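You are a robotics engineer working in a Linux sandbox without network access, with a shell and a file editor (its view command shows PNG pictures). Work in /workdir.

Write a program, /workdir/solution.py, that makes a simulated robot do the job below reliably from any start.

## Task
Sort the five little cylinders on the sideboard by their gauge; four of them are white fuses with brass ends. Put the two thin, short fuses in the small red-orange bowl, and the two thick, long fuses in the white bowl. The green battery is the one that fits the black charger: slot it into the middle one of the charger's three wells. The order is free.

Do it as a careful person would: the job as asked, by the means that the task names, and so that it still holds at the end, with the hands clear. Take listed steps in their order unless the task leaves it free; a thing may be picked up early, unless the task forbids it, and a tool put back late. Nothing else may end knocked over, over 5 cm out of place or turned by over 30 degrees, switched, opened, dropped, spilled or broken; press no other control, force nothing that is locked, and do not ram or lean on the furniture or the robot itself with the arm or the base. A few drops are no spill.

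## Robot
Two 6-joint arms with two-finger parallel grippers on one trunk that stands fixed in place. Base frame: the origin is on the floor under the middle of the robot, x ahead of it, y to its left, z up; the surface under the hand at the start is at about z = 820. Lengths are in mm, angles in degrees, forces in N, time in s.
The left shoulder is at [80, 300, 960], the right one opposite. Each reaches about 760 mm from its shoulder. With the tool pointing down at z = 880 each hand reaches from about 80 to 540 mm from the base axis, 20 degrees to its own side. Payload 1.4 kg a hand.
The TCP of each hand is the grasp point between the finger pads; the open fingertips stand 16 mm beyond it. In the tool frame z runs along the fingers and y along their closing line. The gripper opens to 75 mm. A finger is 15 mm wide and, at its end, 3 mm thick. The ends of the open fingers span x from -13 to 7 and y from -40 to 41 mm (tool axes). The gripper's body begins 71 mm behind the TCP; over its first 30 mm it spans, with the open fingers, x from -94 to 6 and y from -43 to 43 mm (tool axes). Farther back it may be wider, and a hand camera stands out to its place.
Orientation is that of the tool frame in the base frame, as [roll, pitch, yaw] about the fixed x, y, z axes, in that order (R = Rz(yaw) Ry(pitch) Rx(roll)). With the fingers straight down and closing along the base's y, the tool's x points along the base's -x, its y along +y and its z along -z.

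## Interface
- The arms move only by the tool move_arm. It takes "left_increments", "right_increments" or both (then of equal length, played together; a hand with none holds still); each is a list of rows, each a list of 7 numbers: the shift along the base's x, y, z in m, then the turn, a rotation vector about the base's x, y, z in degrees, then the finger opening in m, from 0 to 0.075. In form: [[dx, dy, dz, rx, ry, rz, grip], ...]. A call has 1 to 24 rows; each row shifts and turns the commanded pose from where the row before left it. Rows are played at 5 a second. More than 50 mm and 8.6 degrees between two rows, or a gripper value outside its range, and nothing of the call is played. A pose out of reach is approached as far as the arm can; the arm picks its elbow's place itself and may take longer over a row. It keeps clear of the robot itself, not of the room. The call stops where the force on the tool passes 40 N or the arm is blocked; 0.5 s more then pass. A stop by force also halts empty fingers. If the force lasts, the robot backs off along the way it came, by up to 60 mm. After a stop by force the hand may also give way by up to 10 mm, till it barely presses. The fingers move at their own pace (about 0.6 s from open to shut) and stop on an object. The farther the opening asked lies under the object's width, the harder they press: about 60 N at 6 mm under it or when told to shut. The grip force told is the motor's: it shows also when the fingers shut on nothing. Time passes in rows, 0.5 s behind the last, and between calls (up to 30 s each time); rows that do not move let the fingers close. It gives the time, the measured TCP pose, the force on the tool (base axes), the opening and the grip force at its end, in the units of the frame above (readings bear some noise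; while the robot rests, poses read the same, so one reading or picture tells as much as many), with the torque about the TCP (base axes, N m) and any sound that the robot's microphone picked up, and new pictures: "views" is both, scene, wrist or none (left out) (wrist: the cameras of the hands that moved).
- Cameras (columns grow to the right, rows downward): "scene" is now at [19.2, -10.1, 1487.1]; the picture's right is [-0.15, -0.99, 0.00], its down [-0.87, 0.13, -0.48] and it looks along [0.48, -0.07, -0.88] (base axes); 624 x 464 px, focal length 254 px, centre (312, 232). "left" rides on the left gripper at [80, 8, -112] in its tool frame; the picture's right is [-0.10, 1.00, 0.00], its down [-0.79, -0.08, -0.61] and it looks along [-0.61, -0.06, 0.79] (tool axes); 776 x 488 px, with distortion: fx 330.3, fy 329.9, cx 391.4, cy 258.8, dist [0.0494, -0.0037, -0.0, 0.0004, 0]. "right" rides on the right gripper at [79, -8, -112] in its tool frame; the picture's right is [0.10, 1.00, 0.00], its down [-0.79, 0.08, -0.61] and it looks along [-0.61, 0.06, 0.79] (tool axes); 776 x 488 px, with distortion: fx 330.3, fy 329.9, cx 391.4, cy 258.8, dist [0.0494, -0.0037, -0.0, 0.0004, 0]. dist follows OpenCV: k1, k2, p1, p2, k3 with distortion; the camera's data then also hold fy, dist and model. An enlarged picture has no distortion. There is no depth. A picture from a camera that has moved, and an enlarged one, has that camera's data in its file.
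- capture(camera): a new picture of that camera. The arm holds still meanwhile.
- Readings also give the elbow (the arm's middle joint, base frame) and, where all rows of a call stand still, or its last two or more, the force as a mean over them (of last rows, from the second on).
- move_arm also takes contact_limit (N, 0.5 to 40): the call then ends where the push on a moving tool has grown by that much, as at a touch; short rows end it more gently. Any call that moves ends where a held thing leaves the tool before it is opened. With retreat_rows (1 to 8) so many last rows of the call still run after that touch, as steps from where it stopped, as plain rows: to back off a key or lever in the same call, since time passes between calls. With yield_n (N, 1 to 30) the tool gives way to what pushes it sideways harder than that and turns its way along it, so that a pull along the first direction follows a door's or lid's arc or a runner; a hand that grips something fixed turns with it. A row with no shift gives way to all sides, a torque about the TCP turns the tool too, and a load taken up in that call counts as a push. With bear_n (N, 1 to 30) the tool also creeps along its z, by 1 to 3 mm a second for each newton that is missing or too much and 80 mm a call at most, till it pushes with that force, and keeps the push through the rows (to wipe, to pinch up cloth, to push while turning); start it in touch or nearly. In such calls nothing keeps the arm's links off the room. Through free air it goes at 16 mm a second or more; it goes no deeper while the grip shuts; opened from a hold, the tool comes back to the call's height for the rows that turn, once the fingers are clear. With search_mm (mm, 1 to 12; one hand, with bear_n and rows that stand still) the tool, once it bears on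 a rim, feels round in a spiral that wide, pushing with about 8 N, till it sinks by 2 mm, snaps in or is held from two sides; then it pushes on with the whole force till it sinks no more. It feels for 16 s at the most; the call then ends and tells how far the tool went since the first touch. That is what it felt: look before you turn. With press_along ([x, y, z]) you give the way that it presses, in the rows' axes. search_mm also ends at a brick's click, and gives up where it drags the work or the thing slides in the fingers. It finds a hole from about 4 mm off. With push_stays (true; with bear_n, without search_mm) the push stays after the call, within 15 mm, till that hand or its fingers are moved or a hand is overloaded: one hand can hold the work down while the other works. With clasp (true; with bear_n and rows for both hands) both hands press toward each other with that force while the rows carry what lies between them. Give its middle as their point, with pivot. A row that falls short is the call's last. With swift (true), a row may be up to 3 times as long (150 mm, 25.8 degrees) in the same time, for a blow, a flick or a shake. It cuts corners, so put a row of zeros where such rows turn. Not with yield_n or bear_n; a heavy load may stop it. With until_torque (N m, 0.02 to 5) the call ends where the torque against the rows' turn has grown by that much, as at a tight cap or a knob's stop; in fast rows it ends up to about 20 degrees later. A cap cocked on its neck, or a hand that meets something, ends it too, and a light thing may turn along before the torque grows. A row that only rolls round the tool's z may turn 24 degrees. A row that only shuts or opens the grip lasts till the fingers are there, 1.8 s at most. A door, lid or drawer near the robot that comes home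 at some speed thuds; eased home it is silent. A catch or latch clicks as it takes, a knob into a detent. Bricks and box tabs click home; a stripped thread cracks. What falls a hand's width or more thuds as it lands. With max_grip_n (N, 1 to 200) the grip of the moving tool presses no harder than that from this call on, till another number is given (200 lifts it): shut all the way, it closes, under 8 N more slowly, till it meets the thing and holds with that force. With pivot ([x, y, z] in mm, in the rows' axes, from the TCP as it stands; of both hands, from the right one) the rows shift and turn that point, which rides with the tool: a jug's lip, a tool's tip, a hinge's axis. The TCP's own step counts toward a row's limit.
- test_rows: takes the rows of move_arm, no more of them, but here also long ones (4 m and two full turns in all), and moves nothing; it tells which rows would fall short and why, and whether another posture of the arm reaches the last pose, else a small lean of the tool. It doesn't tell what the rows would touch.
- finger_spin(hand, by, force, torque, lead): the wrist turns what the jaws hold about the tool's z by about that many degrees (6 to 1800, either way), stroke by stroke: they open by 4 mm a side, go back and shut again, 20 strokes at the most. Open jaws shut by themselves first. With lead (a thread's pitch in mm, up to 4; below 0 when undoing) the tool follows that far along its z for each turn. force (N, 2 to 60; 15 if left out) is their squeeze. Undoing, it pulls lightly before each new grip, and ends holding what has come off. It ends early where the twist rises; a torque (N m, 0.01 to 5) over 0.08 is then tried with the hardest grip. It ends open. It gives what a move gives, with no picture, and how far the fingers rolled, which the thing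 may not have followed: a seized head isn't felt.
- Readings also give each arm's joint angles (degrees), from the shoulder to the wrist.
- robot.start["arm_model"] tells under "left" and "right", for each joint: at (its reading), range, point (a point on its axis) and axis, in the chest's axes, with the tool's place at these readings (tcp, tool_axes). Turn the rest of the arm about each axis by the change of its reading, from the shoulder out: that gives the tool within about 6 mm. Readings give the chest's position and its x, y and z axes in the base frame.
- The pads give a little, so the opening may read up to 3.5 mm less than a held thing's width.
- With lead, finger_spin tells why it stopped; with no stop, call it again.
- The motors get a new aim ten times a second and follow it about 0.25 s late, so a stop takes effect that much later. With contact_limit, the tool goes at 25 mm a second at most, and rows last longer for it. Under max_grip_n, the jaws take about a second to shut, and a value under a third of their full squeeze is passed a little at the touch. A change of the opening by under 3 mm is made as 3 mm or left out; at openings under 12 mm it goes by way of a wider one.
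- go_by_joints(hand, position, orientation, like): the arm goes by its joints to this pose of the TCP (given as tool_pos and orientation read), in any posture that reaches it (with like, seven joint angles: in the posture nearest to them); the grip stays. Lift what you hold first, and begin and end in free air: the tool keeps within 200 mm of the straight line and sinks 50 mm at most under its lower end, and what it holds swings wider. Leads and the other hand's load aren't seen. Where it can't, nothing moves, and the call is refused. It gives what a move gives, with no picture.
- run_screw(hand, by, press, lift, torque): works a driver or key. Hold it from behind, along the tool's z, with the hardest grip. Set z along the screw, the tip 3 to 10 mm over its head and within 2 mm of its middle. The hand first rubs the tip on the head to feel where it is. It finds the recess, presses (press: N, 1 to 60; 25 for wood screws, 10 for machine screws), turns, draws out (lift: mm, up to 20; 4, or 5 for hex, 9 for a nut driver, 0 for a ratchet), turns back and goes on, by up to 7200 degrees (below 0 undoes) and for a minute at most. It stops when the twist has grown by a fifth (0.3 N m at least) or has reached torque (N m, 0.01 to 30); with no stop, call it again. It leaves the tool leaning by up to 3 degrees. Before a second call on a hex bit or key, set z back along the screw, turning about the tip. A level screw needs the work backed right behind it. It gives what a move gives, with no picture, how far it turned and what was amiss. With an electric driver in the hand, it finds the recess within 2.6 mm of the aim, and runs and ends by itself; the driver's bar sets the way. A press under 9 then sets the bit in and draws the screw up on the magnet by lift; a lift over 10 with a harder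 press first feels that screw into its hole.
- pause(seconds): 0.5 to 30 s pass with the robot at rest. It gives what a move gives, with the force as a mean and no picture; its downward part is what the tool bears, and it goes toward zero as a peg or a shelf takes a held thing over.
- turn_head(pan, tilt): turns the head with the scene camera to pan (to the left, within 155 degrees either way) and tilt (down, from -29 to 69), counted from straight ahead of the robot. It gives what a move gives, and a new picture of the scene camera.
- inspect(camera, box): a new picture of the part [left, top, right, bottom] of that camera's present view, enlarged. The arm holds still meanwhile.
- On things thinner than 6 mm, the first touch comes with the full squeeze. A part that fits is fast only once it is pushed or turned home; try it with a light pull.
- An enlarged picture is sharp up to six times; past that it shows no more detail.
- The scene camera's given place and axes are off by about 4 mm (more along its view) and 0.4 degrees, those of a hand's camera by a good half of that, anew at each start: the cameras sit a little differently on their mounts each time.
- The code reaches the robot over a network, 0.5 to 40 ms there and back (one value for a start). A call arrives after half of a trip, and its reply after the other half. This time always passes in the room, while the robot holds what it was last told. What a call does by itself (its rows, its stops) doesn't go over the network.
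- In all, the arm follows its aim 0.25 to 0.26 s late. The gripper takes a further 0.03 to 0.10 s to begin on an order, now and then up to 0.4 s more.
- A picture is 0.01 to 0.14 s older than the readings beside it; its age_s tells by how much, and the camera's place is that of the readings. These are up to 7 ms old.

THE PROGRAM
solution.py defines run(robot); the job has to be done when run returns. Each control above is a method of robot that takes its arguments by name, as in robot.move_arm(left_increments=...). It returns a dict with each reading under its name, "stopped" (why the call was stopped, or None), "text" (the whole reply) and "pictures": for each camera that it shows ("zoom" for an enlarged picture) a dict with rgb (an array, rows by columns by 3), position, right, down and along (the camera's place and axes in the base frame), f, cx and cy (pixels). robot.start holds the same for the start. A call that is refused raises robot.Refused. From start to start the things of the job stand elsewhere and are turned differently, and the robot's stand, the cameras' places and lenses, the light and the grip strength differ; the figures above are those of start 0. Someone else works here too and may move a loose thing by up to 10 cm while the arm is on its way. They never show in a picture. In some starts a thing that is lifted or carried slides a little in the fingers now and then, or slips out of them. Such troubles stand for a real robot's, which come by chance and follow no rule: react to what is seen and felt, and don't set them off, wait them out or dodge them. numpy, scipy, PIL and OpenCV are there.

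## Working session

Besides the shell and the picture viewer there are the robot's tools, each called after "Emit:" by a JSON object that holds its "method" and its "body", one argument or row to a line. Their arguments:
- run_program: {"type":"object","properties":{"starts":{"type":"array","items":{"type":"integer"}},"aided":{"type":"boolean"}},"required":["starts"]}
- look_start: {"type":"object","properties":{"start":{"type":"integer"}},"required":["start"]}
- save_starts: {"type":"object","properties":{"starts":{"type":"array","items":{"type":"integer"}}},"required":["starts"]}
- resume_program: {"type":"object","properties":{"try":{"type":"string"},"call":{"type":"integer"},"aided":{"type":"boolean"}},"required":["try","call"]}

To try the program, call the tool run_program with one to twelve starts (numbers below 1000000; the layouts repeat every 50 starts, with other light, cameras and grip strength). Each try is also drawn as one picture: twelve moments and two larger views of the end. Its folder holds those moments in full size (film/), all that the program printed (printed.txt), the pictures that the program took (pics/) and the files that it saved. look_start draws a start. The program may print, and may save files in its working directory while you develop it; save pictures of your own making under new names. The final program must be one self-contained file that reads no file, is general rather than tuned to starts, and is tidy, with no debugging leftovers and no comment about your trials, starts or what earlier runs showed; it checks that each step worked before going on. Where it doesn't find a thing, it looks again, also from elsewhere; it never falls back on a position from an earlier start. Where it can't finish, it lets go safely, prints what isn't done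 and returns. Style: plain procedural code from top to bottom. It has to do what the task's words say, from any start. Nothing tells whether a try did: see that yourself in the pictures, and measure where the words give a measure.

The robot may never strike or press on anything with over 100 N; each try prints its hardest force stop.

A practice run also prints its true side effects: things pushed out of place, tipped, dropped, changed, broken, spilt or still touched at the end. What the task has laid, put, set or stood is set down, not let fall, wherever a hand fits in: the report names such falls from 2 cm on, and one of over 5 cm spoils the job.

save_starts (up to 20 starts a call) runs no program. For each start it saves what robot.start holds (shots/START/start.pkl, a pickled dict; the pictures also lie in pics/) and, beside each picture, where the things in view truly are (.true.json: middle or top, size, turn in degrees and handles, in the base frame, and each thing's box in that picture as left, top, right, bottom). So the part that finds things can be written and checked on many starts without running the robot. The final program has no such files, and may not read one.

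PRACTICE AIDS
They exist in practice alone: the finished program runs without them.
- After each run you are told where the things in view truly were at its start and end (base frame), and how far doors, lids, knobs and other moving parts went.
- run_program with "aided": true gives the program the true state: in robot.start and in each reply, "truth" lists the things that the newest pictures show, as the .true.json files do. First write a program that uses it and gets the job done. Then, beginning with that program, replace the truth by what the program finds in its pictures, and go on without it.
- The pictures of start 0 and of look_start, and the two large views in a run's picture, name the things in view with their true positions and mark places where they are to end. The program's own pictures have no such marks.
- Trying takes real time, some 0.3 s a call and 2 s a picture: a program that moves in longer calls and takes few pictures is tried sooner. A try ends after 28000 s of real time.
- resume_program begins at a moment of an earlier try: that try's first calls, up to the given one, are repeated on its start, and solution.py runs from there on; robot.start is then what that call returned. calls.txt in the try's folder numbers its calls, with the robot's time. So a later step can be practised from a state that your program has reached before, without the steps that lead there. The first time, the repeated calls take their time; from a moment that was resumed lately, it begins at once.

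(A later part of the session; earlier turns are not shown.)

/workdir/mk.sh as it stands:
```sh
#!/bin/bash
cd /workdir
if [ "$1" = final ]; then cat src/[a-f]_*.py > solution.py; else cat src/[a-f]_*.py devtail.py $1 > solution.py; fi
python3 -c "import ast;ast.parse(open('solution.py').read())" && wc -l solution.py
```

View /workdir/runs/019_start32/film.png

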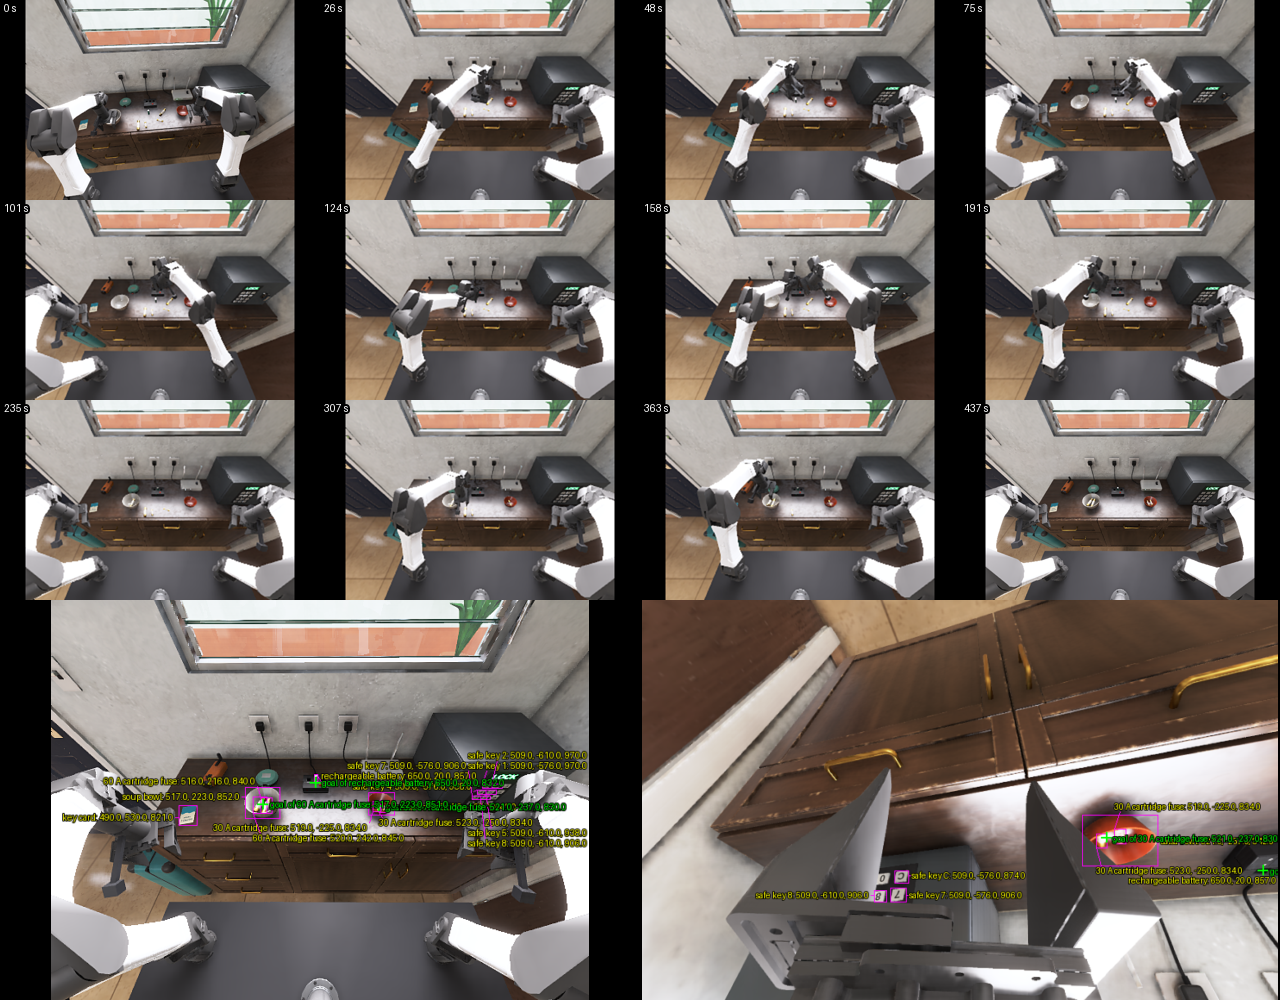

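```bash
cd /workdir && ls runs/019_start32 runs/019_start32/film; ls runs/019_start32/pics | grep -c png; sed -n 1,5p runs/019_start32/calls.txt | cut -c1-200; grep -c -i "stopped" runs/019_start3*/calls.txt; du -sh runs; df -h /workdir | tail -1
```

```text
runs/019_start32:
calls.txt
film
film.png
pics
printed.txt
solution.py

runs/019_start32/film:
00_0s.png
01_26s.png
02_48s.png
03_75s.png
04_101s.png
05_124s.png
06_158s.png
07_191s.png
08_235s.png
09_307s.png
10_363s.png
11_437s.png
88
1 1.1 s turn_head
2 2.3 s move_arm
3 5.4 s move_arm
4 6.8 s move_arm
5 9.9 s move_arm
runs/019_start30/calls.txt:0
runs/019_start31/calls.txt:0
runs/019_start32/calls.txt:0
runs/019_start33/calls.txt:0
runs/019_start34/calls.txt:0
runs/019_start35/calls.txt:0
runs/019_start36/calls.txt:0
runs/019_start37/calls.txt:0
runs/019_start38/calls.txt:0
runs/019_start39/calls.txt:0
2.6G	runs
/dev/vda        252G  4.3G   77G   6% /
```

Emit:
{"method": "run_program", "body": {
  "starts": [40,41,42,43,44,45,46,47,48,49]
}}

```text
start 40: the program ran to its end; ended at 446 s after 263 calls; force stops 0; side effects: none; picture: runs/020_start40/film.png
truly, at the start (base frame, mm): 30 A cartridge fuse middle [596.0, -181.0, 827.0], turned -110.0 degrees; salsa bowl middle [623.0, -412.0, 842.0], turned -4.0 degrees; 30 A cartridge fuse middle [485.0, 30.0, 827.0], turned -60.0 degrees; 60 A cartridge fuse middle [559.0, -110.0, 830.0], turned -66.0 degrees; soup bowl middle [575.0, 214.0, 852.0], turned 161.0 degrees; 60 A cartridge fuse middle [586.0, 32.0, 830.0], turned 116.0 degrees; rechargeable battery middle [557.0, -267.0, 845.0], turned -52.0 degrees; charger well 2 top [700.0, -80.0, 832.0], turned -90.0 degrees; key card middle [540.0, 430.0, 821.0], turned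 102.0 degrees; games drawer middle [596.0, -190.0, 713.0], slid to 0.0 (shut 0.0, open 312.0); sideboard top drawer middle [587.0, 317.0, 652.0], slid to 0.0 (shut 0.0, open 312.0); vaporiser switch middle [674.0, 140.0, 832.0], slid to -0.0 (shut 0.0, open 8.0); charger switch middle [662.0, -100.0, 863.0], slid to 0.0 (shut 0.0, open 14.0); dynamo torch middle [747.0, 381.0, 840.0], turned -100.0 degrees; mosquito vaporiser middle [730.0, 140.0, 835.0], turned -90.0 degrees; battery charger middle [690.0, -80.0, 838.0], turned -90.0 degrees
truly, at the end (base frame, mm): 30 A cartridge fuse middle [619.0, -425.0, 834.0], turned -104.0 degrees; salsa bowl middle [623.0, -412.0, 842.0], turned -4.0 degrees; 30 A cartridge fuse middle [626.0, -399.0, 834.0], turned -102.0 degrees; 60 A cartridge fuse middle [570.0, 197.0, 844.0], turned -103.0 degrees; soup bowl middle [575.0, 214.0, 852.0], turned 161.0 degrees; 60 A cartridge fuse middle [576.0, 216.0, 839.0], turned 77.0 degrees; rechargeable battery middle [698.0, -80.0, 857.0], turned -42.0 degrees; charger well 2 top [700.0, -80.0, 832.0], turned -90.0 degrees; key card middle [540.0, 430.0, 821.0], turned 102.0 degrees; safe key 1 middle [559.0, -676.0, 970.0], slid to -0.0 (shut 0.0, open 2.0); safe key 4 middle [559.0, -676.0, 938.0], slid to -0.0 (shut 0.0, open 2.0); safe key 7 middle [559.0, -676.0, 906.0], slid to -0.0 (shut 0.0, open 2.0); safe key C middle [559.0, -676.0, 874.0], slid to -0.0 (shut 0.0, open 2.0)
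truly, parts that move: games drawer slides from 0 (shut) to 312 (open) mm: 0 at the start, 0 to 0 on the way, 0 at the end; sideboard top drawer slides from 0 (shut) to 312 (open) mm: 0 at the start, 0 to 0 on the way, 0 at the end; vaporiser switch slides from 0 (shut) to 8 (open) mm: -0 at the start, -0 to -0 on the way, -0 at the end; charger switch slides from 0 (shut) to 14 (open) mm: 0 at the start, 0 to 0 on the way, 0 at the end; router switch slides from 0 (shut) to 14 (open) mm: 14 at the start, 14 to 14 on the way, 14 at the end; safe key 1 slides from 0 (shut) to 2 (open) mm: -0 at the start, -0 to -0 on the way, -0 at the end; safe key 4 slides from 0 (shut) to 2 (open) mm: -0 at the start, -0 to -0 on the way, -0 at the end; torch crank turns from 0 (shut) to 360 (open) degrees: -0 at the start, -0 to -0 on the way, -0 at the end
Done: both thin fuses in the red bowl.
Done: both thick fuses in the white bowl.
Done: the battery in the charger's middle well.

start 41: the program ran to its end; ended at 432 s after 261 calls; force stops 0; side effects: none; picture: runs/020_start41/film.png
truly, at the start (base frame, mm): 30 A cartridge fuse middle [482.0, -137.0, 827.0], turned -102.0 degrees; salsa bowl middle [544.0, -310.0, 842.0], turned -42.0 degrees; 30 A cartridge fuse middle [536.0, -23.0, 827.0], turned 172.0 degrees; 60 A cartridge fuse middle [568.0, -152.0, 830.0], turned 63.0 degrees; soup bowl middle [497.0, 275.0, 852.0], turned -119.0 degrees; 60 A cartridge fuse middle [454.0, 137.0, 830.0], turned -91.0 degrees; rechargeable battery middle [577.0, -49.0, 845.0], turned 172.0 degrees; charger well 2 top [650.0, -30.0, 832.0], turned -90.0 degrees; key card middle [490.0, 480.0, 821.0], turned 102.0 degrees; games drawer middle [546.0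, -140.0, 713.0], slid to 0.0 (shut 0.0, open 312.0); sideboard top drawer middle [537.0, 367.0, 652.0], slid to 0.0 (shut 0.0, open 312.0); mosquito vaporiser middle [680.0, 190.0, 835.0], turned -90.0 degrees; router middle [730.0, -330.0, 905.0], turned -90.0 degrees; charger switch middle [612.0, -50.0, 863.0], slid to 0.0 (shut 0.0, open 14.0); dynamo torch middle [697.0, 431.0, 840.0], turned -100.0 degrees; battery charger middle [640.0, -30.0, 838.0], turned -90.0 degrees
truly, at the end (base frame, mm): 30 A cartridge fuse middle [544.0, -324.0, 834.0], turned -94.0 degrees; salsa bowl middle [544.0, -310.0, 842.0], turned -41.0 degrees; 30 A cartridge fuse middle [544.0, -297.0, 834.0], turned 84.0 degrees; 60 A cartridge fuse middle [498.0, 291.0, 843.0], turned 86.0 degrees; soup bowl middle [497.0, 275.0, 852.0], turned -119.0 degrees; 60 A cartridge fuse middle [495.0, 271.0, 840.0], turned -94.0 degrees; rechargeable battery middle [653.0, -27.0, 857.0], turned 172.0 degrees; charger well 2 top [653.0, -28.0, 832.0], turned -89.0 degrees; key card middle [490.0, 480.0, 821.0], turned 102.0 degrees; safe key 1 middle [509.0, -626.0, 970.0], slid to -0.0 (shut 0.0, open 2.0); safe key 4 middle [509.0, -626.0, 938.0], slid to -0.0 (shut 0.0, open 2.0); safe key 7 middle [509.0, -626.0, 906.0], slid to -0.0 (shut 0.0, open 2.0); safe key C middle [509.0, -626.0, 874.0], slid to -0.0 (shut 0.0, open 2.0); safe key 2 middle [509.0, -660.0, 970.0], slid to -0.0 (shut 0.0, open 2.0); safe key 5 middle [509.0, -660.0, 938.0], slid to -0.0 (shut 0.0, open 2.0); safe key 8 middle [509.0, -660.0, 906.0], slid to -0.0 (shut 0.0, open 2.0)
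truly, parts that move: games drawer slides from 0 (shut) to 312 (open) mm: 0 at the start, 0 to 0 on the way, 0 at the end; sideboard top drawer slides from 0 (shut) to 312 (open) mm: 0 at the start, 0 to 0 on the way, 0 at the end; charger switch slides from 0 (shut) to 14 (open) mm: 0 at the start, 0 to 0 on the way, 0 at the end; safe door turns from 0 (shut) to 100 (open) degrees: 0 at the start, 0 to 0 on the way, 0 at the end; bedding drawer slides from 0 (shut) to 312 (open) mm: 0 at the start, 0 to 0 on the way, 0 at the end; torch switch slides from 0 (shut) to 14 (open) mm: 0 at the start, 0 to 0 on the way, 0 at the end; vaporiser switch slides from 0 (shut) to 8 (open) mm: -0 at the start, -0 to -0 on the way, -0 at the end; safe key 1 slides from 0 (shut) to 2 (open) mm: -0 at the start, -0 to -0 on the way, -0 at the end
Done: both thin fuses in the red bowl.
Done: both thick fuses in the white bowl.
Done: the battery in the charger's middle well.

start 42: the program ran to its end; ended at 443 s after 261 calls; force stops 0; side effects: none; picture: runs/020_start42/film.png
truly, at the start (base frame, mm): 30 A cartridge fuse middle [429.0, -260.0, 827.0], turned -45.0 degrees; salsa bowl middle [491.0, -404.0, 842.0], turned 75.0 degrees; 30 A cartridge fuse middle [538.0, -25.0, 827.0], turned -73.0 degrees; 60 A cartridge fuse middle [562.0, -274.0, 830.0], turned -29.0 degrees; soup bowl middle [505.0, 272.0, 852.0], turned 147.0 degrees; 60 A cartridge fuse middle [431.0, -40.0, 830.0], turned -85.0 degrees; rechargeable battery middle [514.0, -174.0, 845.0], turned -152.0 degrees; charger well 2 top [650.0, -80.0, 832.0], turned -90.0 degrees; key card middle [490.0, 430.0, 821.0], turned 102.0 degrees; games drawer middle [546.0, -190.0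, 713.0], slid to 0.0 (shut 0.0, open 312.0); sideboard top drawer middle [537.0, 317.0, 652.0], slid to 0.0 (shut 0.0, open 312.0); vaporiser switch middle [624.0, 140.0, 832.0], slid to -0.0 (shut 0.0, open 8.0); charger switch middle [612.0, -100.0, 863.0], slid to 0.0 (shut 0.0, open 14.0); dynamo torch middle [697.0, 381.0, 840.0], turned -100.0 degrees; mosquito vaporiser middle [680.0, 140.0, 835.0], turned -90.0 degrees; battery charger middle [640.0, -80.0, 838.0], turned -90.0 degrees
truly, at the end (base frame, mm): 30 A cartridge fuse middle [489.0, -415.0, 834.0], turned -104.0 degrees; salsa bowl middle [491.0, -404.0, 842.0], turned 75.0 degrees; 30 A cartridge fuse middle [494.0, -392.0, 834.0], turned -104.0 degrees; 60 A cartridge fuse middle [504.0, 288.0, 843.0], turned -94.0 degrees; soup bowl middle [505.0, 272.0, 852.0], turned 147.0 degrees; 60 A cartridge fuse middle [505.0, 267.0, 840.0], turned -92.0 degrees; rechargeable battery middle [648.0, -79.0, 857.0], turned -148.0 degrees; charger well 2 top [650.0, -80.0, 832.0], turned -90.0 degrees; key card middle [490.0, 430.0, 821.0], turned 102.0 degrees; safe key 1 middle [509.0, -676.0, 970.0], slid to -0.0 (shut 0.0, open 2.0); safe key 4 middle [509.0, -676.0, 938.0], slid to -0.0 (shut 0.0, open 2.0); safe key 7 middle [509.0, -676.0, 906.0], slid to -0.0 (shut 0.0, open 2.0); safe key C middle [509.0, -676.0, 874.0], slid to -0.0 (shut 0.0, open 2.0); safe key 5 middle [509.0, -710.0, 938.0], slid to -0.0 (shut 0.0, open 2.0); safe key 8 middle [509.0, -710.0, 906.0], slid to -0.0 (shut 0.0, open 2.0); safe key 0 middle [509.0, -710.0, 874.0], slid to -0.0 (shut 0.0, open 2.0)
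truly, parts that move: games drawer slides from 0 (shut) to 312 (open) mm: 0 at the start, 0 to 0 on the way, 0 at the end; sideboard top drawer slides from 0 (shut) to 312 (open) mm: 0 at the start, 0 to 0 on the way, 0 at the end; vaporiser switch slides from 0 (shut) to 8 (open) mm: -0 at the start, -0 to -0 on the way, -0 at the end; charger switch slides from 0 (shut) to 14 (open) mm: 0 at the start, 0 to 0 on the way, -0 at the end; router switch slides from 0 (shut) to 14 (open) mm: 14 at the start, 14 to 14 on the way, 14 at the end; torch switch slides from 0 (shut) to 14 (open) mm: 0 at the start, 0 to 0 on the way, 0 at the end; safe key 1 slides from 0 (shut) to 2 (open) mm: -0 at the start, -0 to -0 on the way, -0 at the end; safe key 4 slides from 0 (shut) to 2 (open) mm: -0 at the start, -0 to -0 on the way, -0 at the end
Done: both thin fuses in the red bowl.
Done: both thick fuses in the white bowl.
Done: the battery in the charger's middle well.

start 43: the program ran to its end; ended at 446 s after 254 calls; force stops 0; side effects: none; picture: runs/020_start43/film.png
truly, at the start (base frame, mm): 30 A cartridge fuse middle [459.0, -274.0, 827.0], turned 93.0 degrees; salsa bowl middle [573.0, -280.0, 842.0], turned -133.0 degrees; 30 A cartridge fuse middle [498.0, 23.0, 827.0], turned 170.0 degrees; 60 A cartridge fuse middle [518.0, -134.0, 830.0], turned 109.0 degrees; soup bowl middle [486.0, 250.0, 852.0], turned 11.0 degrees; 60 A cartridge fuse middle [552.0, 77.0, 830.0], turned 6.0 degrees; rechargeable battery middle [538.0, -8.0, 845.0], turned -172.0 degrees; charger well 2 top [650.0, -30.0, 832.0], turned -90.0 degrees; key card middle [490.0, 480.0, 821.0], turned 102.0 degrees; games drawer middle [546.0, -140.0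, 713.0], slid to 0.0 (shut 0.0, open 312.0); sideboard top drawer middle [537.0, 367.0, 652.0], slid to 0.0 (shut 0.0, open 312.0); mosquito vaporiser middle [680.0, 190.0, 835.0], turned -90.0 degrees; router middle [730.0, -330.0, 905.0], turned -90.0 degrees; charger switch middle [612.0, -50.0, 863.0], slid to 0.0 (shut 0.0, open 14.0); battery charger middle [640.0, -30.0, 838.0], turned -90.0 degrees; mosquito vaporiser cord middle [793.0, 200.0, 884.0]
truly, at the end (base frame, mm): 30 A cartridge fuse middle [573.0, -290.0, 834.0], turned 91.0 degrees; salsa bowl middle [573.0, -280.0, 842.0], turned -133.0 degrees; 30 A cartridge fuse middle [572.0, -269.0, 834.0], turned 93.0 degrees; 60 A cartridge fuse middle [487.0, 268.0, 844.0], turned 73.0 degrees; soup bowl middle [486.0, 250.0, 852.0], turned 11.0 degrees; 60 A cartridge fuse middle [486.0, 248.0, 839.0], turned 72.0 degrees; rechargeable battery middle [651.0, -32.0, 857.0], turned -178.0 degrees; charger well 2 top [650.0, -30.0, 832.0], turned -90.0 degrees; key card middle [490.0, 480.0, 821.0], turned 102.0 degrees; safe key 1 middle [509.0, -626.0, 970.0], slid to -0.0 (shut 0.0, open 2.0); safe key 4 middle [509.0, -626.0, 938.0], slid to -0.0 (shut 0.0, open 2.0); safe key 7 middle [509.0, -626.0, 906.0], slid to -0.0 (shut 0.0, open 2.0); safe key C middle [509.0, -626.0, 874.0], slid to -0.0 (shut 0.0, open 2.0); safe key 2 middle [509.0, -660.0, 970.0], slid to -0.0 (shut 0.0, open 2.0); safe key 5 middle [509.0, -660.0, 938.0], slid to -0.0 (shut 0.0, open 2.0); safe key 8 middle [509.0, -660.0, 906.0], slid to -0.0 (shut 0.0, open 2.0)
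truly, parts that move: games drawer slides from 0 (shut) to 312 (open) mm: 0 at the start, 0 to 0 on the way, 0 at the end; sideboard top drawer slides from 0 (shut) to 312 (open) mm: 0 at the start, 0 to 0 on the way, 0 at the end; charger switch slides from 0 (shut) to 14 (open) mm: 0 at the start, 0 to 0 on the way, 0 at the end; safe door turns from 0 (shut) to 100 (open) degrees: 0 at the start, 0 to 0 on the way, 0 at the end; bedding drawer slides from 0 (shut) to 312 (open) mm: 0 at the start, 0 to 0 on the way, 0 at the end; torch switch slides from 0 (shut) to 14 (open) mm: 0 at the start, 0 to 0 on the way, 0 at the end; vaporiser switch slides from 0 (shut) to 8 (open) mm: -0 at the start, -0 to -0 on the way, -0 at the end; safe key 1 slides from 0 (shut) to 2 (open) mm: -0 at the start, -0 to -0 on the way, -0 at the end
Done: both thin fuses in the red bowl.
Done: both thick fuses in the white bowl.
Done: the battery in the charger's middle well.

start 44: the program ran to its end; ended at 620 s after 337 calls; force stops 0; side effects: none; picture: runs/020_start44/film.png
truly, at the start (base frame, mm): 30 A cartridge fuse middle [483.0, -233.0, 827.0], turned 152.0 degrees; salsa bowl middle [612.0, -275.0, 842.0], turned 15.0 degrees; 30 A cartridge fuse middle [500.0, -13.0, 827.0], turned 87.0 degrees; 60 A cartridge fuse middle [610.0, -45.0, 830.0], turned 23.0 degrees; soup bowl middle [551.0, 184.0, 852.0], turned 166.0 degrees; 60 A cartridge fuse middle [610.0, 53.0, 830.0], turned -150.0 degrees; rechargeable battery middle [619.0, -115.0, 845.0], turned 159.0 degrees; charger well 2 top [700.0, -30.0, 832.0], turned -90.0 degrees; key card middle [540.0, 480.0, 821.0], turned 102.0 degrees; vaporiser switch middle [674.0, 190.0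, 832.0], slid to -0.0 (shut 0.0, open 8.0); games drawer middle [596.0, -140.0, 713.0], slid to 0.0 (shut 0.0, open 312.0); sideboard top drawer middle [587.0, 367.0, 652.0], slid to 0.0 (shut 0.0, open 312.0); mosquito vaporiser middle [730.0, 190.0, 835.0], turned -90.0 degrees; charger switch middle [662.0, -50.0, 863.0], slid to 0.0 (shut 0.0, open 14.0); router middle [780.0, -330.0, 905.0], turned -90.0 degrees; dynamo torch middle [747.0, 431.0, 840.0], turned -100.0 degrees
truly, at the end (base frame, mm): 30 A cartridge fuse middle [612.0, -288.0, 834.0], turned -92.0 degrees; salsa bowl middle [612.0, -275.0, 842.0], turned 15.0 degrees; 30 A cartridge fuse middle [609.0, -265.0, 834.0], turned 92.0 degrees; 60 A cartridge fuse middle [544.0, 168.0, 844.0], turned 77.0 degrees; soup bowl middle [550.0, 186.0, 852.0], turned 165.0 degrees; 60 A cartridge fuse middle [549.0, 187.0, 839.0], turned -102.0 degrees; rechargeable battery middle [698.0, -29.0, 857.0], turned 164.0 degrees; charger well 2 top [700.0, -30.0, 832.0], turned -90.0 degrees; key card middle [540.0, 480.0, 821.0], turned 102.0 degrees; safe key 1 middle [559.0, -626.0, 970.0], slid to -0.0 (shut 0.0, open 2.0); safe key 4 middle [559.0, -626.0, 938.0], slid to -0.0 (shut 0.0, open 2.0); safe key 7 middle [559.0, -626.0, 906.0], slid to -0.0 (shut 0.0, open 2.0); safe key C middle [559.0, -626.0, 874.0], slid to -0.0 (shut 0.0, open 2.0); safe key 2 middle [559.0, -660.0, 970.0], slid to -0.0 (shut 0.0, open 2.0); safe key 5 middle [559.0, -660.0, 938.0], slid to -0.0 (shut 0.0, open 2.0); safe key 8 middle [559.0, -660.0, 906.0], slid to -0.0 (shut 0.0, open 2.0)
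truly, parts that move: vaporiser switch slides from 0 (shut) to 8 (open) mm: -0 at the start, -0 to -0 on the way, -0 at the end; games drawer slides from 0 (shut) to 312 (open) mm: 0 at the start, 0 to 0 on the way, 0 at the end; sideboard top drawer slides from 0 (shut) to 312 (open) mm: 0 at the start, 0 to 0 on the way, 0 at the end; charger switch slides from 0 (shut) to 14 (open) mm: 0 at the start, 0 to 0 on the way, 0 at the end; safe door turns from 0 (shut) to 100 (open) degrees: 0 at the start, 0 to 0 on the way, 0 at the end; bedding drawer slides from 0 (shut) to 312 (open) mm: 0 at the start, 0 to 0 on the way, 0 at the end; safe key 1 slides from 0 (shut) to 2 (open) mm: -0 at the start, -0 to -0 on the way, -0 at the end; safe key 4 slides from 0 (shut) to 2 (open) mm: -0 at the start, -0 to -0 on the way, -0 at the end
Setback: the thin fuse is not where it was.
Setback: the thick fuse is not where it was.
Setback: the thick fuse is not where it was.
Setback: the thick fuse is not where it was.
Setback: the free place on the table is out of reach.
Done: both thin fuses in the red bowl.
Done: both thick fuses in the white bowl.
Done: the battery in the charger's middle well.

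start 45: the program ran to its end; ended at 409 s after 238 calls; force stops 0; side effects: none; picture: runs/020_start45/film.png
truly, at the start (base frame, mm): 30 A cartridge fuse middle [561.0, -55.0, 827.0], turned 86.0 degrees; salsa bowl middle [504.0, -240.0, 842.0], turned -139.0 degrees; 30 A cartridge fuse middle [483.0, -46.0, 827.0], turned 2.0 degrees; 60 A cartridge fuse middle [512.0, -101.0, 830.0], turned -80.0 degrees; soup bowl middle [499.0, 255.0, 852.0], turned -6.0 degrees; 60 A cartridge fuse middle [442.0, 132.0, 830.0], turned -114.0 degrees; rechargeable battery middle [433.0, -42.0, 845.0], turned -18.0 degrees; charger well 2 top [650.0, 20.0, 832.0], turned -90.0 degrees; key card middle [490.0, 530.0, 821.0], turned 102.0 degrees; mosquito vaporiser middle [680.0, 240.0, 835.0], turned -90.0 degrees; sideboard top drawer middle [537.0, 417.0, 652.0], slid to 0.0 (shut 0.0, open 312.0); games drawer middle [546.0, -90.0, 713.0], slid to 0.0 (shut 0.0, open 312.0); torch switch middle [656.0, 488.0, 866.0], slid to 0.0 (shut 0.0, open 14.0); router middle [730.0, -280.0, 905.0], turned -90.0 degrees; router switch middle [727.0, -330.0, 869.0], slid to 14.0 (shut 0.0, open 14.0); dynamo torch middle [697.0, 481.0, 840.0], turned -100.0 degrees
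truly, at the end (base frame, mm): 30 A cartridge fuse middle [501.0, -227.0, 834.0], turned 103.0 degrees; salsa bowl middle [504.0, -240.0, 842.0], turned -139.0 degrees; 30 A cartridge fuse middle [503.0, -252.0, 834.0], turned -87.0 degrees; 60 A cartridge fuse middle [502.0, 274.0, 844.0], turned -96.0 degrees; soup bowl middle [499.0, 255.0, 852.0], turned -6.0 degrees; 60 A cartridge fuse middle [498.0, 255.0, 839.0], turned -95.0 degrees; rechargeable battery middle [650.0, 21.0, 857.0], turned -2.0 degrees; charger well 2 top [650.0, 20.0, 832.0], turned -90.0 degrees; key card middle [490.0, 530.0, 821.0], turned 102.0 degrees; safe key 1 middle [509.0, -576.0, 970.0], slid to -0.0 (shut 0.0, open 2.0); safe key 4 middle [509.0, -576.0, 938.0], slid to -0.0 (shut 0.0, open 2.0); safe key 7 middle [509.0, -576.0, 906.0], slid to -0.0 (shut 0.0, open 2.0); safe key 2 middle [509.0, -610.0, 970.0], slid to -0.0 (shut 0.0, open 2.0); safe key C middle [509.0, -576.0, 874.0], slid to -0.0 (shut 0.0, open 2.0); safe key 5 middle [509.0, -610.0, 938.0], slid to -0.0 (shut 0.0, open 2.0); safe key 8 middle [509.0, -610.0, 906.0], slid to -0.0 (shut 0.0, open 2.0)
truly, parts that move: sideboard top drawer slides from 0 (shut) to 312 (open) mm: 0 at the start, 0 to 0 on the way, 0 at the end; games drawer slides from 0 (shut) to 312 (open) mm: 0 at the start, 0 to 0 on the way, 0 at the end; torch switch slides from 0 (shut) to 14 (open) mm: 0 at the start, 0 to 0 on the way, 0 at the end; router switch slides from 0 (shut) to 14 (open) mm: 14 at the start, 14 to 14 on the way, 14 at the end; safe door turns from 0 (shut) to 100 (open) degrees: 0 at the start, 0 to 0 on the way, 0 at the end; charger switch slides from 0 (shut) to 14 (open) mm: 0 at the start, 0 to 0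 on the way, 0 at the end; bedding drawer slides from 0 (shut) to 312 (open) mm: 0 at the start, 0 to 0 on the way, 0 at the end; vaporiser switch slides from 0 (shut) to 8 (open) mm: -0 at the start, -0 to -0 on the way, -0 at the end
Setback: the thick fuse is not where it was.
Done: both thin fuses in the red bowl.
Done: both thick fuses in the white bowl.
Done: the battery in the charger's middle well.

start 46: the program ran to its end; ended at 445 s after 258 calls; force stops 0; side effects: none; picture: runs/020_start46/film.png
truly, at the start (base frame, mm): 30 A cartridge fuse middle [469.0, -221.0, 827.0], turned 168.0 degrees; salsa bowl middle [599.0, -273.0, 842.0], turned -50.0 degrees; 30 A cartridge fuse middle [585.0, 15.0, 827.0], turned -68.0 degrees; 60 A cartridge fuse middle [607.0, -82.0, 830.0], turned -27.0 degrees; soup bowl middle [538.0, 247.0, 852.0], turned 135.0 degrees; 60 A cartridge fuse middle [584.0, 82.0, 830.0], turned -62.0 degrees; rechargeable battery middle [544.0, -159.0, 845.0], turned 177.0 degrees; charger well 2 top [700.0, -30.0, 832.0], turned -90.0 degrees; key card middle [540.0, 480.0, 821.0], turned 102.0 degrees; vaporiser switch middle [674.0, 190.0, 832.0], slid to -0.0 (shut 0.0, open 8.0); games drawer middle [596.0, -140.0, 713.0], slid to 0.0 (shut 0.0, open 312.0); sideboard top drawer middle [587.0, 367.0, 652.0], slid to 0.0 (shut 0.0, open 312.0); mosquito vaporiser middle [730.0, 190.0, 835.0], turned -90.0 degrees; charger switch middle [662.0, -50.0, 863.0], slid to 0.0 (shut 0.0, open 14.0); router middle [780.0, -330.0, 905.0], turned -90.0 degrees; dynamo torch middle [747.0, 431.0, 840.0], turned -100.0 degrees
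truly, at the end (base frame, mm): 30 A cartridge fuse middle [600.0, -284.0, 834.0], turned 96.0 degrees; salsa bowl middle [599.0, -273.0, 842.0], turned -50.0 degrees; 30 A cartridge fuse middle [598.0, -266.0, 834.0], turned -87.0 degrees; 60 A cartridge fuse middle [541.0, 267.0, 845.0], turned -102.0 degrees; soup bowl middle [538.0, 247.0, 852.0], turned 135.0 degrees; 60 A cartridge fuse middle [538.0, 242.0, 840.0], turned -95.0 degrees; rechargeable battery middle [699.0, -29.0, 857.0], turned -176.0 degrees; charger well 2 top [700.0, -30.0, 832.0], turned -90.0 degrees; key card middle [540.0, 480.0, 821.0], turned 102.0 degrees; safe key 1 middle [559.0, -626.0, 970.0], slid to -0.0 (shut 0.0, open 2.0); safe key 4 middle [559.0, -626.0, 938.0], slid to -0.0 (shut 0.0, open 2.0); safe key 7 middle [559.0, -626.0, 906.0], slid to -0.0 (shut 0.0, open 2.0); safe key C middle [559.0, -626.0, 874.0], slid to -0.0 (shut 0.0, open 2.0); safe key 2 middle [559.0, -660.0, 970.0], slid to -0.0 (shut 0.0, open 2.0); safe key 5 middle [559.0, -660.0, 938.0], slid to -0.0 (shut 0.0, open 2.0); safe key 8 middle [559.0, -660.0, 906.0], slid to -0.0 (shut 0.0, open 2.0)
truly, parts that move: vaporiser switch slides from 0 (shut) to 8 (open) mm: -0 at the start, -0 to -0 on the way, -0 at the end; games drawer slides from 0 (shut) to 312 (open) mm: 0 at the start, 0 to 0 on the way, 0 at the end; sideboard top drawer slides from 0 (shut) to 312 (open) mm: 0 at the start, 0 to 0 on the way, 0 at the end; charger switch slides from 0 (shut) to 14 (open) mm: 0 at the start, 0 to 0 on the way, 0 at the end; router switch slides from 0 (shut) to 14 (open) mm: 14 at the start, 14 to 14 on the way, 14 at the end; safe door turns from 0 (shut) to 100 (open) degrees: 0 at the start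, 0 to 0 on the way, 0 at the end; bedding drawer slides from 0 (shut) to 312 (open) mm: 0 at the start, 0 to 0 on the way, 0 at the end; safe key 1 slides from 0 (shut) to 2 (open) mm: -0 at the start, -0 to -0 on the way, -0 at the end
Done: both thin fuses in the red bowl.
Done: both thick fuses in the white bowl.
Done: the battery in the charger's middle well.

start 47: the program ran to its end; ended at 591 s after 339 calls; force stops 0; side effects: none; picture: runs/020_start47/film.png
truly, at the start (base frame, mm): 30 A cartridge fuse middle [588.0, -61.0, 827.0], turned 26.0 degrees; salsa bowl middle [602.0, -398.0, 842.0], turned -45.0 degrees; 30 A cartridge fuse middle [489.0, -41.0, 827.0], turned 8.0 degrees; 60 A cartridge fuse middle [547.0, -258.0, 830.0], turned -155.0 degrees; soup bowl middle [498.0, 217.0, 852.0], turned 5.0 degrees; 60 A cartridge fuse middle [610.0, 115.0, 830.0], turned 22.0 degrees; rechargeable battery middle [609.0, -6.0, 845.0], turned 30.0 degrees; charger well 2 top [700.0, -30.0, 832.0], turned -90.0 degrees; key card middle [540.0, 480.0, 821.0], turned 102.0 degrees; vaporiser switch middle [674.0, 190.0, 832.0], slid to -0.0 (shut 0.0, open 8.0); games drawer middle [596.0, -140.0, 713.0], slid to 0.0 (shut 0.0, open 312.0); sideboard top drawer middle [587.0, 367.0, 652.0], slid to 0.0 (shut 0.0, open 312.0); mosquito vaporiser middle [730.0, 190.0, 835.0], turned -90.0 degrees; charger switch middle [662.0, -50.0, 863.0], slid to 0.0 (shut 0.0, open 14.0); router middle [780.0, -330.0, 905.0], turned -90.0 degrees; dynamo torch middle [747.0, 431.0, 840.0], turned -100.0 degrees
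truly, at the end (base frame, mm): 30 A cartridge fuse middle [603.0, -385.0, 834.0], turned 86.0 degrees; salsa bowl middle [602.0, -398.0, 842.0], turned -45.0 degrees; 30 A cartridge fuse middle [602.0, -408.0, 834.0], turned -101.0 degrees; 60 A cartridge fuse middle [498.0, 230.0, 842.0], turned -103.0 degrees; soup bowl middle [498.0, 216.0, 852.0], turned 7.0 degrees; 60 A cartridge fuse middle [498.0, 209.0, 839.0], turned 76.0 degrees; rechargeable battery middle [700.0, -30.0, 857.0], turned 26.0 degrees; charger well 2 top [700.0, -30.0, 832.0], turned -90.0 degrees; key card middle [540.0, 480.0, 821.0], turned 102.0 degrees; safe key 1 middle [559.0, -626.0, 970.0], slid to -0.0 (shut 0.0, open 2.0); safe key 4 middle [559.0, -626.0, 938.0], slid to -0.0 (shut 0.0, open 2.0); safe key 7 middle [559.0, -626.0, 906.0], slid to -0.0 (shut 0.0, open 2.0); safe key C middle [559.0, -626.0, 874.0], slid to -0.0 (shut 0.0, open 2.0); safe key 2 middle [559.0, -660.0, 970.0], slid to -0.0 (shut 0.0, open 2.0); safe key 5 middle [559.0, -660.0, 938.0], slid to -0.0 (shut 0.0, open 2.0); safe key 8 middle [559.0, -660.0, 906.0], slid to -0.0 (shut 0.0, open 2.0)
truly, parts that move: vaporiser switch slides from 0 (shut) to 8 (open) mm: -0 at the start, -0 to -0 on the way, -0 at the end; games drawer slides from 0 (shut) to 312 (open) mm: 0 at the start, 0 to 0 on the way, 0 at the end; sideboard top drawer slides from 0 (shut) to 312 (open) mm: 0 at the start, 0 to 0 on the way, 0 at the end; charger switch slides from 0 (shut) to 14 (open) mm: 0 at the start, 0 to 0 on the way, 0 at the end; safe door turns from 0 (shut) to 100 (open) degrees: 0 at the start, 0 to 0 on the way, 0 at the end; bedding drawer slides from 0 (shut) to 312 (open) mm: 0 at the start, 0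 to 0 on the way, 0 at the end; safe key 1 slides from 0 (shut) to 2 (open) mm: -0 at the start, -0 to -0 on the way, -0 at the end; safe key 4 slides from 0 (shut) to 2 (open) mm: -0 at the start, -0 to -0 on the way, -0 at the end
Setback: the thick fuse is not where it was.
Done: both thin fuses in the red bowl.
Done: both thick fuses in the white bowl.
Done: the battery in the charger's middle well.

start 48: the program ran to its end; ended at 414 s after 242 calls; force stops 0; side effects: none; picture: runs/020_start48/film.png
truly, at the start (base frame, mm): 30 A cartridge fuse middle [448.0, -45.0, 827.0], turned -92.0 degrees; salsa bowl middle [486.0, -310.0, 842.0], turned 171.0 degrees; 30 A cartridge fuse middle [437.0, -103.0, 827.0], turned -71.0 degrees; 60 A cartridge fuse middle [553.0, -145.0, 830.0], turned 94.0 degrees; soup bowl middle [467.0, 180.0, 852.0], turned -98.0 degrees; 60 A cartridge fuse middle [572.0, 76.0, 830.0], turned 92.0 degrees; rechargeable battery middle [457.0, -210.0, 845.0], turned -14.0 degrees; charger well 2 top [650.0, -30.0, 832.0], turned -90.0 degrees; key card middle [490.0, 480.0, 821.0], turned 102.0 degrees; vaporiser switch middle [624.0, 190.0, 832.0], slid to -0.0 (shut 0.0, open 8.0); games drawer middle [546.0, -140.0, 713.0], slid to 0.0 (shut 0.0, open 312.0); sideboard top drawer middle [537.0, 367.0, 652.0], slid to 0.0 (shut 0.0, open 312.0); mosquito vaporiser middle [680.0, 190.0, 835.0], turned -90.0 degrees; router middle [730.0, -330.0, 905.0], turned -90.0 degrees; charger switch middle [612.0, -50.0, 863.0], slid to 0.0 (shut 0.0, open 14.0); battery charger middle [640.0, -30.0, 838.0], turned -90.0 degrees
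truly, at the end (base frame, mm): 30 A cartridge fuse middle [486.0, -323.0, 834.0], turned -94.0 degrees; salsa bowl middle [486.0, -310.0, 842.0], turned 171.0 degrees; 30 A cartridge fuse middle [486.0, -296.0, 834.0], turned 88.0 degrees; 60 A cartridge fuse middle [469.0, 196.0, 843.0], turned 50.0 degrees; soup bowl middle [467.0, 180.0, 852.0], turned -98.0 degrees; 60 A cartridge fuse middle [466.0, 176.0, 840.0], turned 74.0 degrees; rechargeable battery middle [651.0, -29.0, 857.0], turned 9.0 degrees; charger well 2 top [650.0, -30.0, 832.0], turned -90.0 degrees; key card middle [490.0, 480.0, 821.0], turned 102.0 degrees; safe key 1 middle [509.0, -626.0, 970.0], slid to -0.0 (shut 0.0, open 2.0); safe key 4 middle [509.0, -626.0, 938.0], slid to -0.0 (shut 0.0, open 2.0); safe key 7 middle [509.0, -626.0, 906.0], slid to -0.0 (shut 0.0, open 2.0); safe key C middle [509.0, -626.0, 874.0], slid to -0.0 (shut 0.0, open 2.0); safe key 2 middle [509.0, -660.0, 970.0], slid to -0.0 (shut 0.0, open 2.0); safe key 5 middle [509.0, -660.0, 938.0], slid to -0.0 (shut 0.0, open 2.0); safe key 8 middle [509.0, -660.0, 906.0], slid to -0.0 (shut 0.0, open 2.0)
truly, parts that move: vaporiser switch slides from 0 (shut) to 8 (open) mm: -0 at the start, -0 to -0 on the way, -0 at the end; games drawer slides from 0 (shut) to 312 (open) mm: 0 at the start, 0 to 0 on the way, 0 at the end; sideboard top drawer slides from 0 (shut) to 312 (open) mm: 0 at the start, 0 to 0 on the way, 0 at the end; charger switch slides from 0 (shut) to 14 (open) mm: 0 at the start, 0 to 0 on the way, 0 at the end; safe door turns from 0 (shut) to 100 (open) degrees: 0 at the start, 0 to 0 on the way, 0 at the end; bedding drawer slides from 0 (shut) to 312 (open) mm: 0 at the start, 0 to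 0 on the way, 0 at the end; torch switch slides from 0 (shut) to 14 (open) mm: 0 at the start, 0 to 0 on the way, 0 at the end; safe key 1 slides from 0 (shut) to 2 (open) mm: -0 at the start, -0 to -0 on the way, -0 at the end
Setback: the thick fuse is not in the fingers.
Done: both thin fuses in the red bowl.
Done: both thick fuses in the white bowl.
Done: the battery in the charger's middle well.

start 49: the program ran to its end; ended at 585 s after 359 calls; force stops 0; side effects: none; picture: runs/020_start49/film.png
truly, at the start (base frame, mm): 30 A cartridge fuse middle [503.0, 3.0, 827.0], turned -101.0 degrees; salsa bowl middle [492.0, -289.0, 842.0], turned 143.0 degrees; 30 A cartridge fuse middle [518.0, -53.0, 827.0], turned -59.0 degrees; 60 A cartridge fuse middle [612.0, -156.0, 830.0], turned -32.0 degrees; soup bowl middle [478.0, 344.0, 852.0], turned -23.0 degrees; 60 A cartridge fuse middle [605.0, 131.0, 830.0], turned 167.0 degrees; rechargeable battery middle [466.0, -158.0, 845.0], turned 108.0 degrees; charger well 2 top [650.0, 20.0, 832.0], turned -90.0 degrees; key card middle [490.0, 530.0, 821.0], turned 102.0 degrees; games drawer middle [546.0, -90.0, 713.0], slid to 0.0 (shut 0.0, open 312.0); router middle [730.0, -280.0, 905.0], turned -90.0 degrees; sideboard top drawer middle [537.0, 417.0, 652.0], slid to 0.0 (shut 0.0, open 312.0); safe door middle [520.0, -640.0, 942.0], turned to 0.0 degrees (shut 0.0, open 100.0); charger switch middle [612.0, 0.0, 863.0], slid to 0.0 (shut 0.0, open 14.0); mosquito vaporiser middle [680.0, 240.0, 835.0], turned -90.0 degrees; bedding drawer middle [545.0, -607.0, 713.0], slid to 0.0 (shut 0.0, open 312.0)
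truly, at the end (base frame, mm): 30 A cartridge fuse middle [491.0, -277.0, 834.0], turned -88.0 degrees; salsa bowl middle [492.0, -289.0, 842.0], turned 143.0 degrees; 30 A cartridge fuse middle [489.0, -293.0, 834.0], turned -89.0 degrees; 60 A cartridge fuse middle [477.0, 342.0, 839.0], turned -83.0 degrees; soup bowl middle [478.0, 344.0, 852.0], turned -23.0 degrees; 60 A cartridge fuse middle [473.0, 362.0, 844.0], turned -81.0 degrees; rechargeable battery middle [642.0, 24.0, 857.0], turned 129.0 degrees; charger well 2 top [641.0, 24.0, 832.0], turned -91.0 degrees; safe key 1 middle [509.0, -576.0, 970.0], slid to -0.0 (shut 0.0, open 2.0); key card middle [490.0, 530.0, 821.0], turned 102.0 degrees; safe key 4 middle [509.0, -576.0, 938.0], slid to -0.0 (shut 0.0, open 2.0); safe key 7 middle [509.0, -576.0, 906.0], slid to -0.0 (shut 0.0, open 2.0); safe key 2 middle [509.0, -610.0, 970.0], slid to -0.0 (shut 0.0, open 2.0); safe key C middle [509.0, -576.0, 874.0], slid to -0.0 (shut 0.0, open 2.0); safe key 5 middle [509.0, -610.0, 938.0], slid to -0.0 (shut 0.0, open 2.0); safe key 8 middle [509.0, -610.0, 906.0], slid to -0.0 (shut 0.0, open 2.0)
truly, parts that move: games drawer slides from 0 (shut) to 312 (open) mm: 0 at the start, 0 to 0 on the way, 0 at the end; sideboard top drawer slides from 0 (shut) to 312 (open) mm: 0 at the start, 0 to 0 on the way, 0 at the end; safe door turns from 0 (shut) to 100 (open) degrees: 0 at the start, 0 to 0 on the way, 0 at the end; charger switch slides from 0 (shut) to 14 (open) mm: 0 at the start, 0 to 0 on the way, 0 at the end; bedding drawer slides from 0 (shut) to 312 (open) mm: 0 at the start, 0 to 0 on the way, 0 at the end; vaporiser switch slides from 0 (shut) to 8 (open) mm: -0 at the start, -0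 to -0 on the way, -0 at the end; safe key 1 slides from 0 (shut) to 2 (open) mm: -0 at the start, -0 to -0 on the way, -0 at the end; safe key 4 slides from 0 (shut) to 2 (open) mm: -0 at the start, -0 to -0 on the way, -0 at the end
Setback: the thick fuse is not in the fingers.
Setback: the free place on the table is out of reach.
Done: both thin fuses in the red bowl.
Done: both thick fuses in the white bowl.
Done: the battery in the charger's middle well.
```

```bash
cd /workdir && cp solution.py solution_020.py && ./mk.sh
```

```text
1652 solution.py
```

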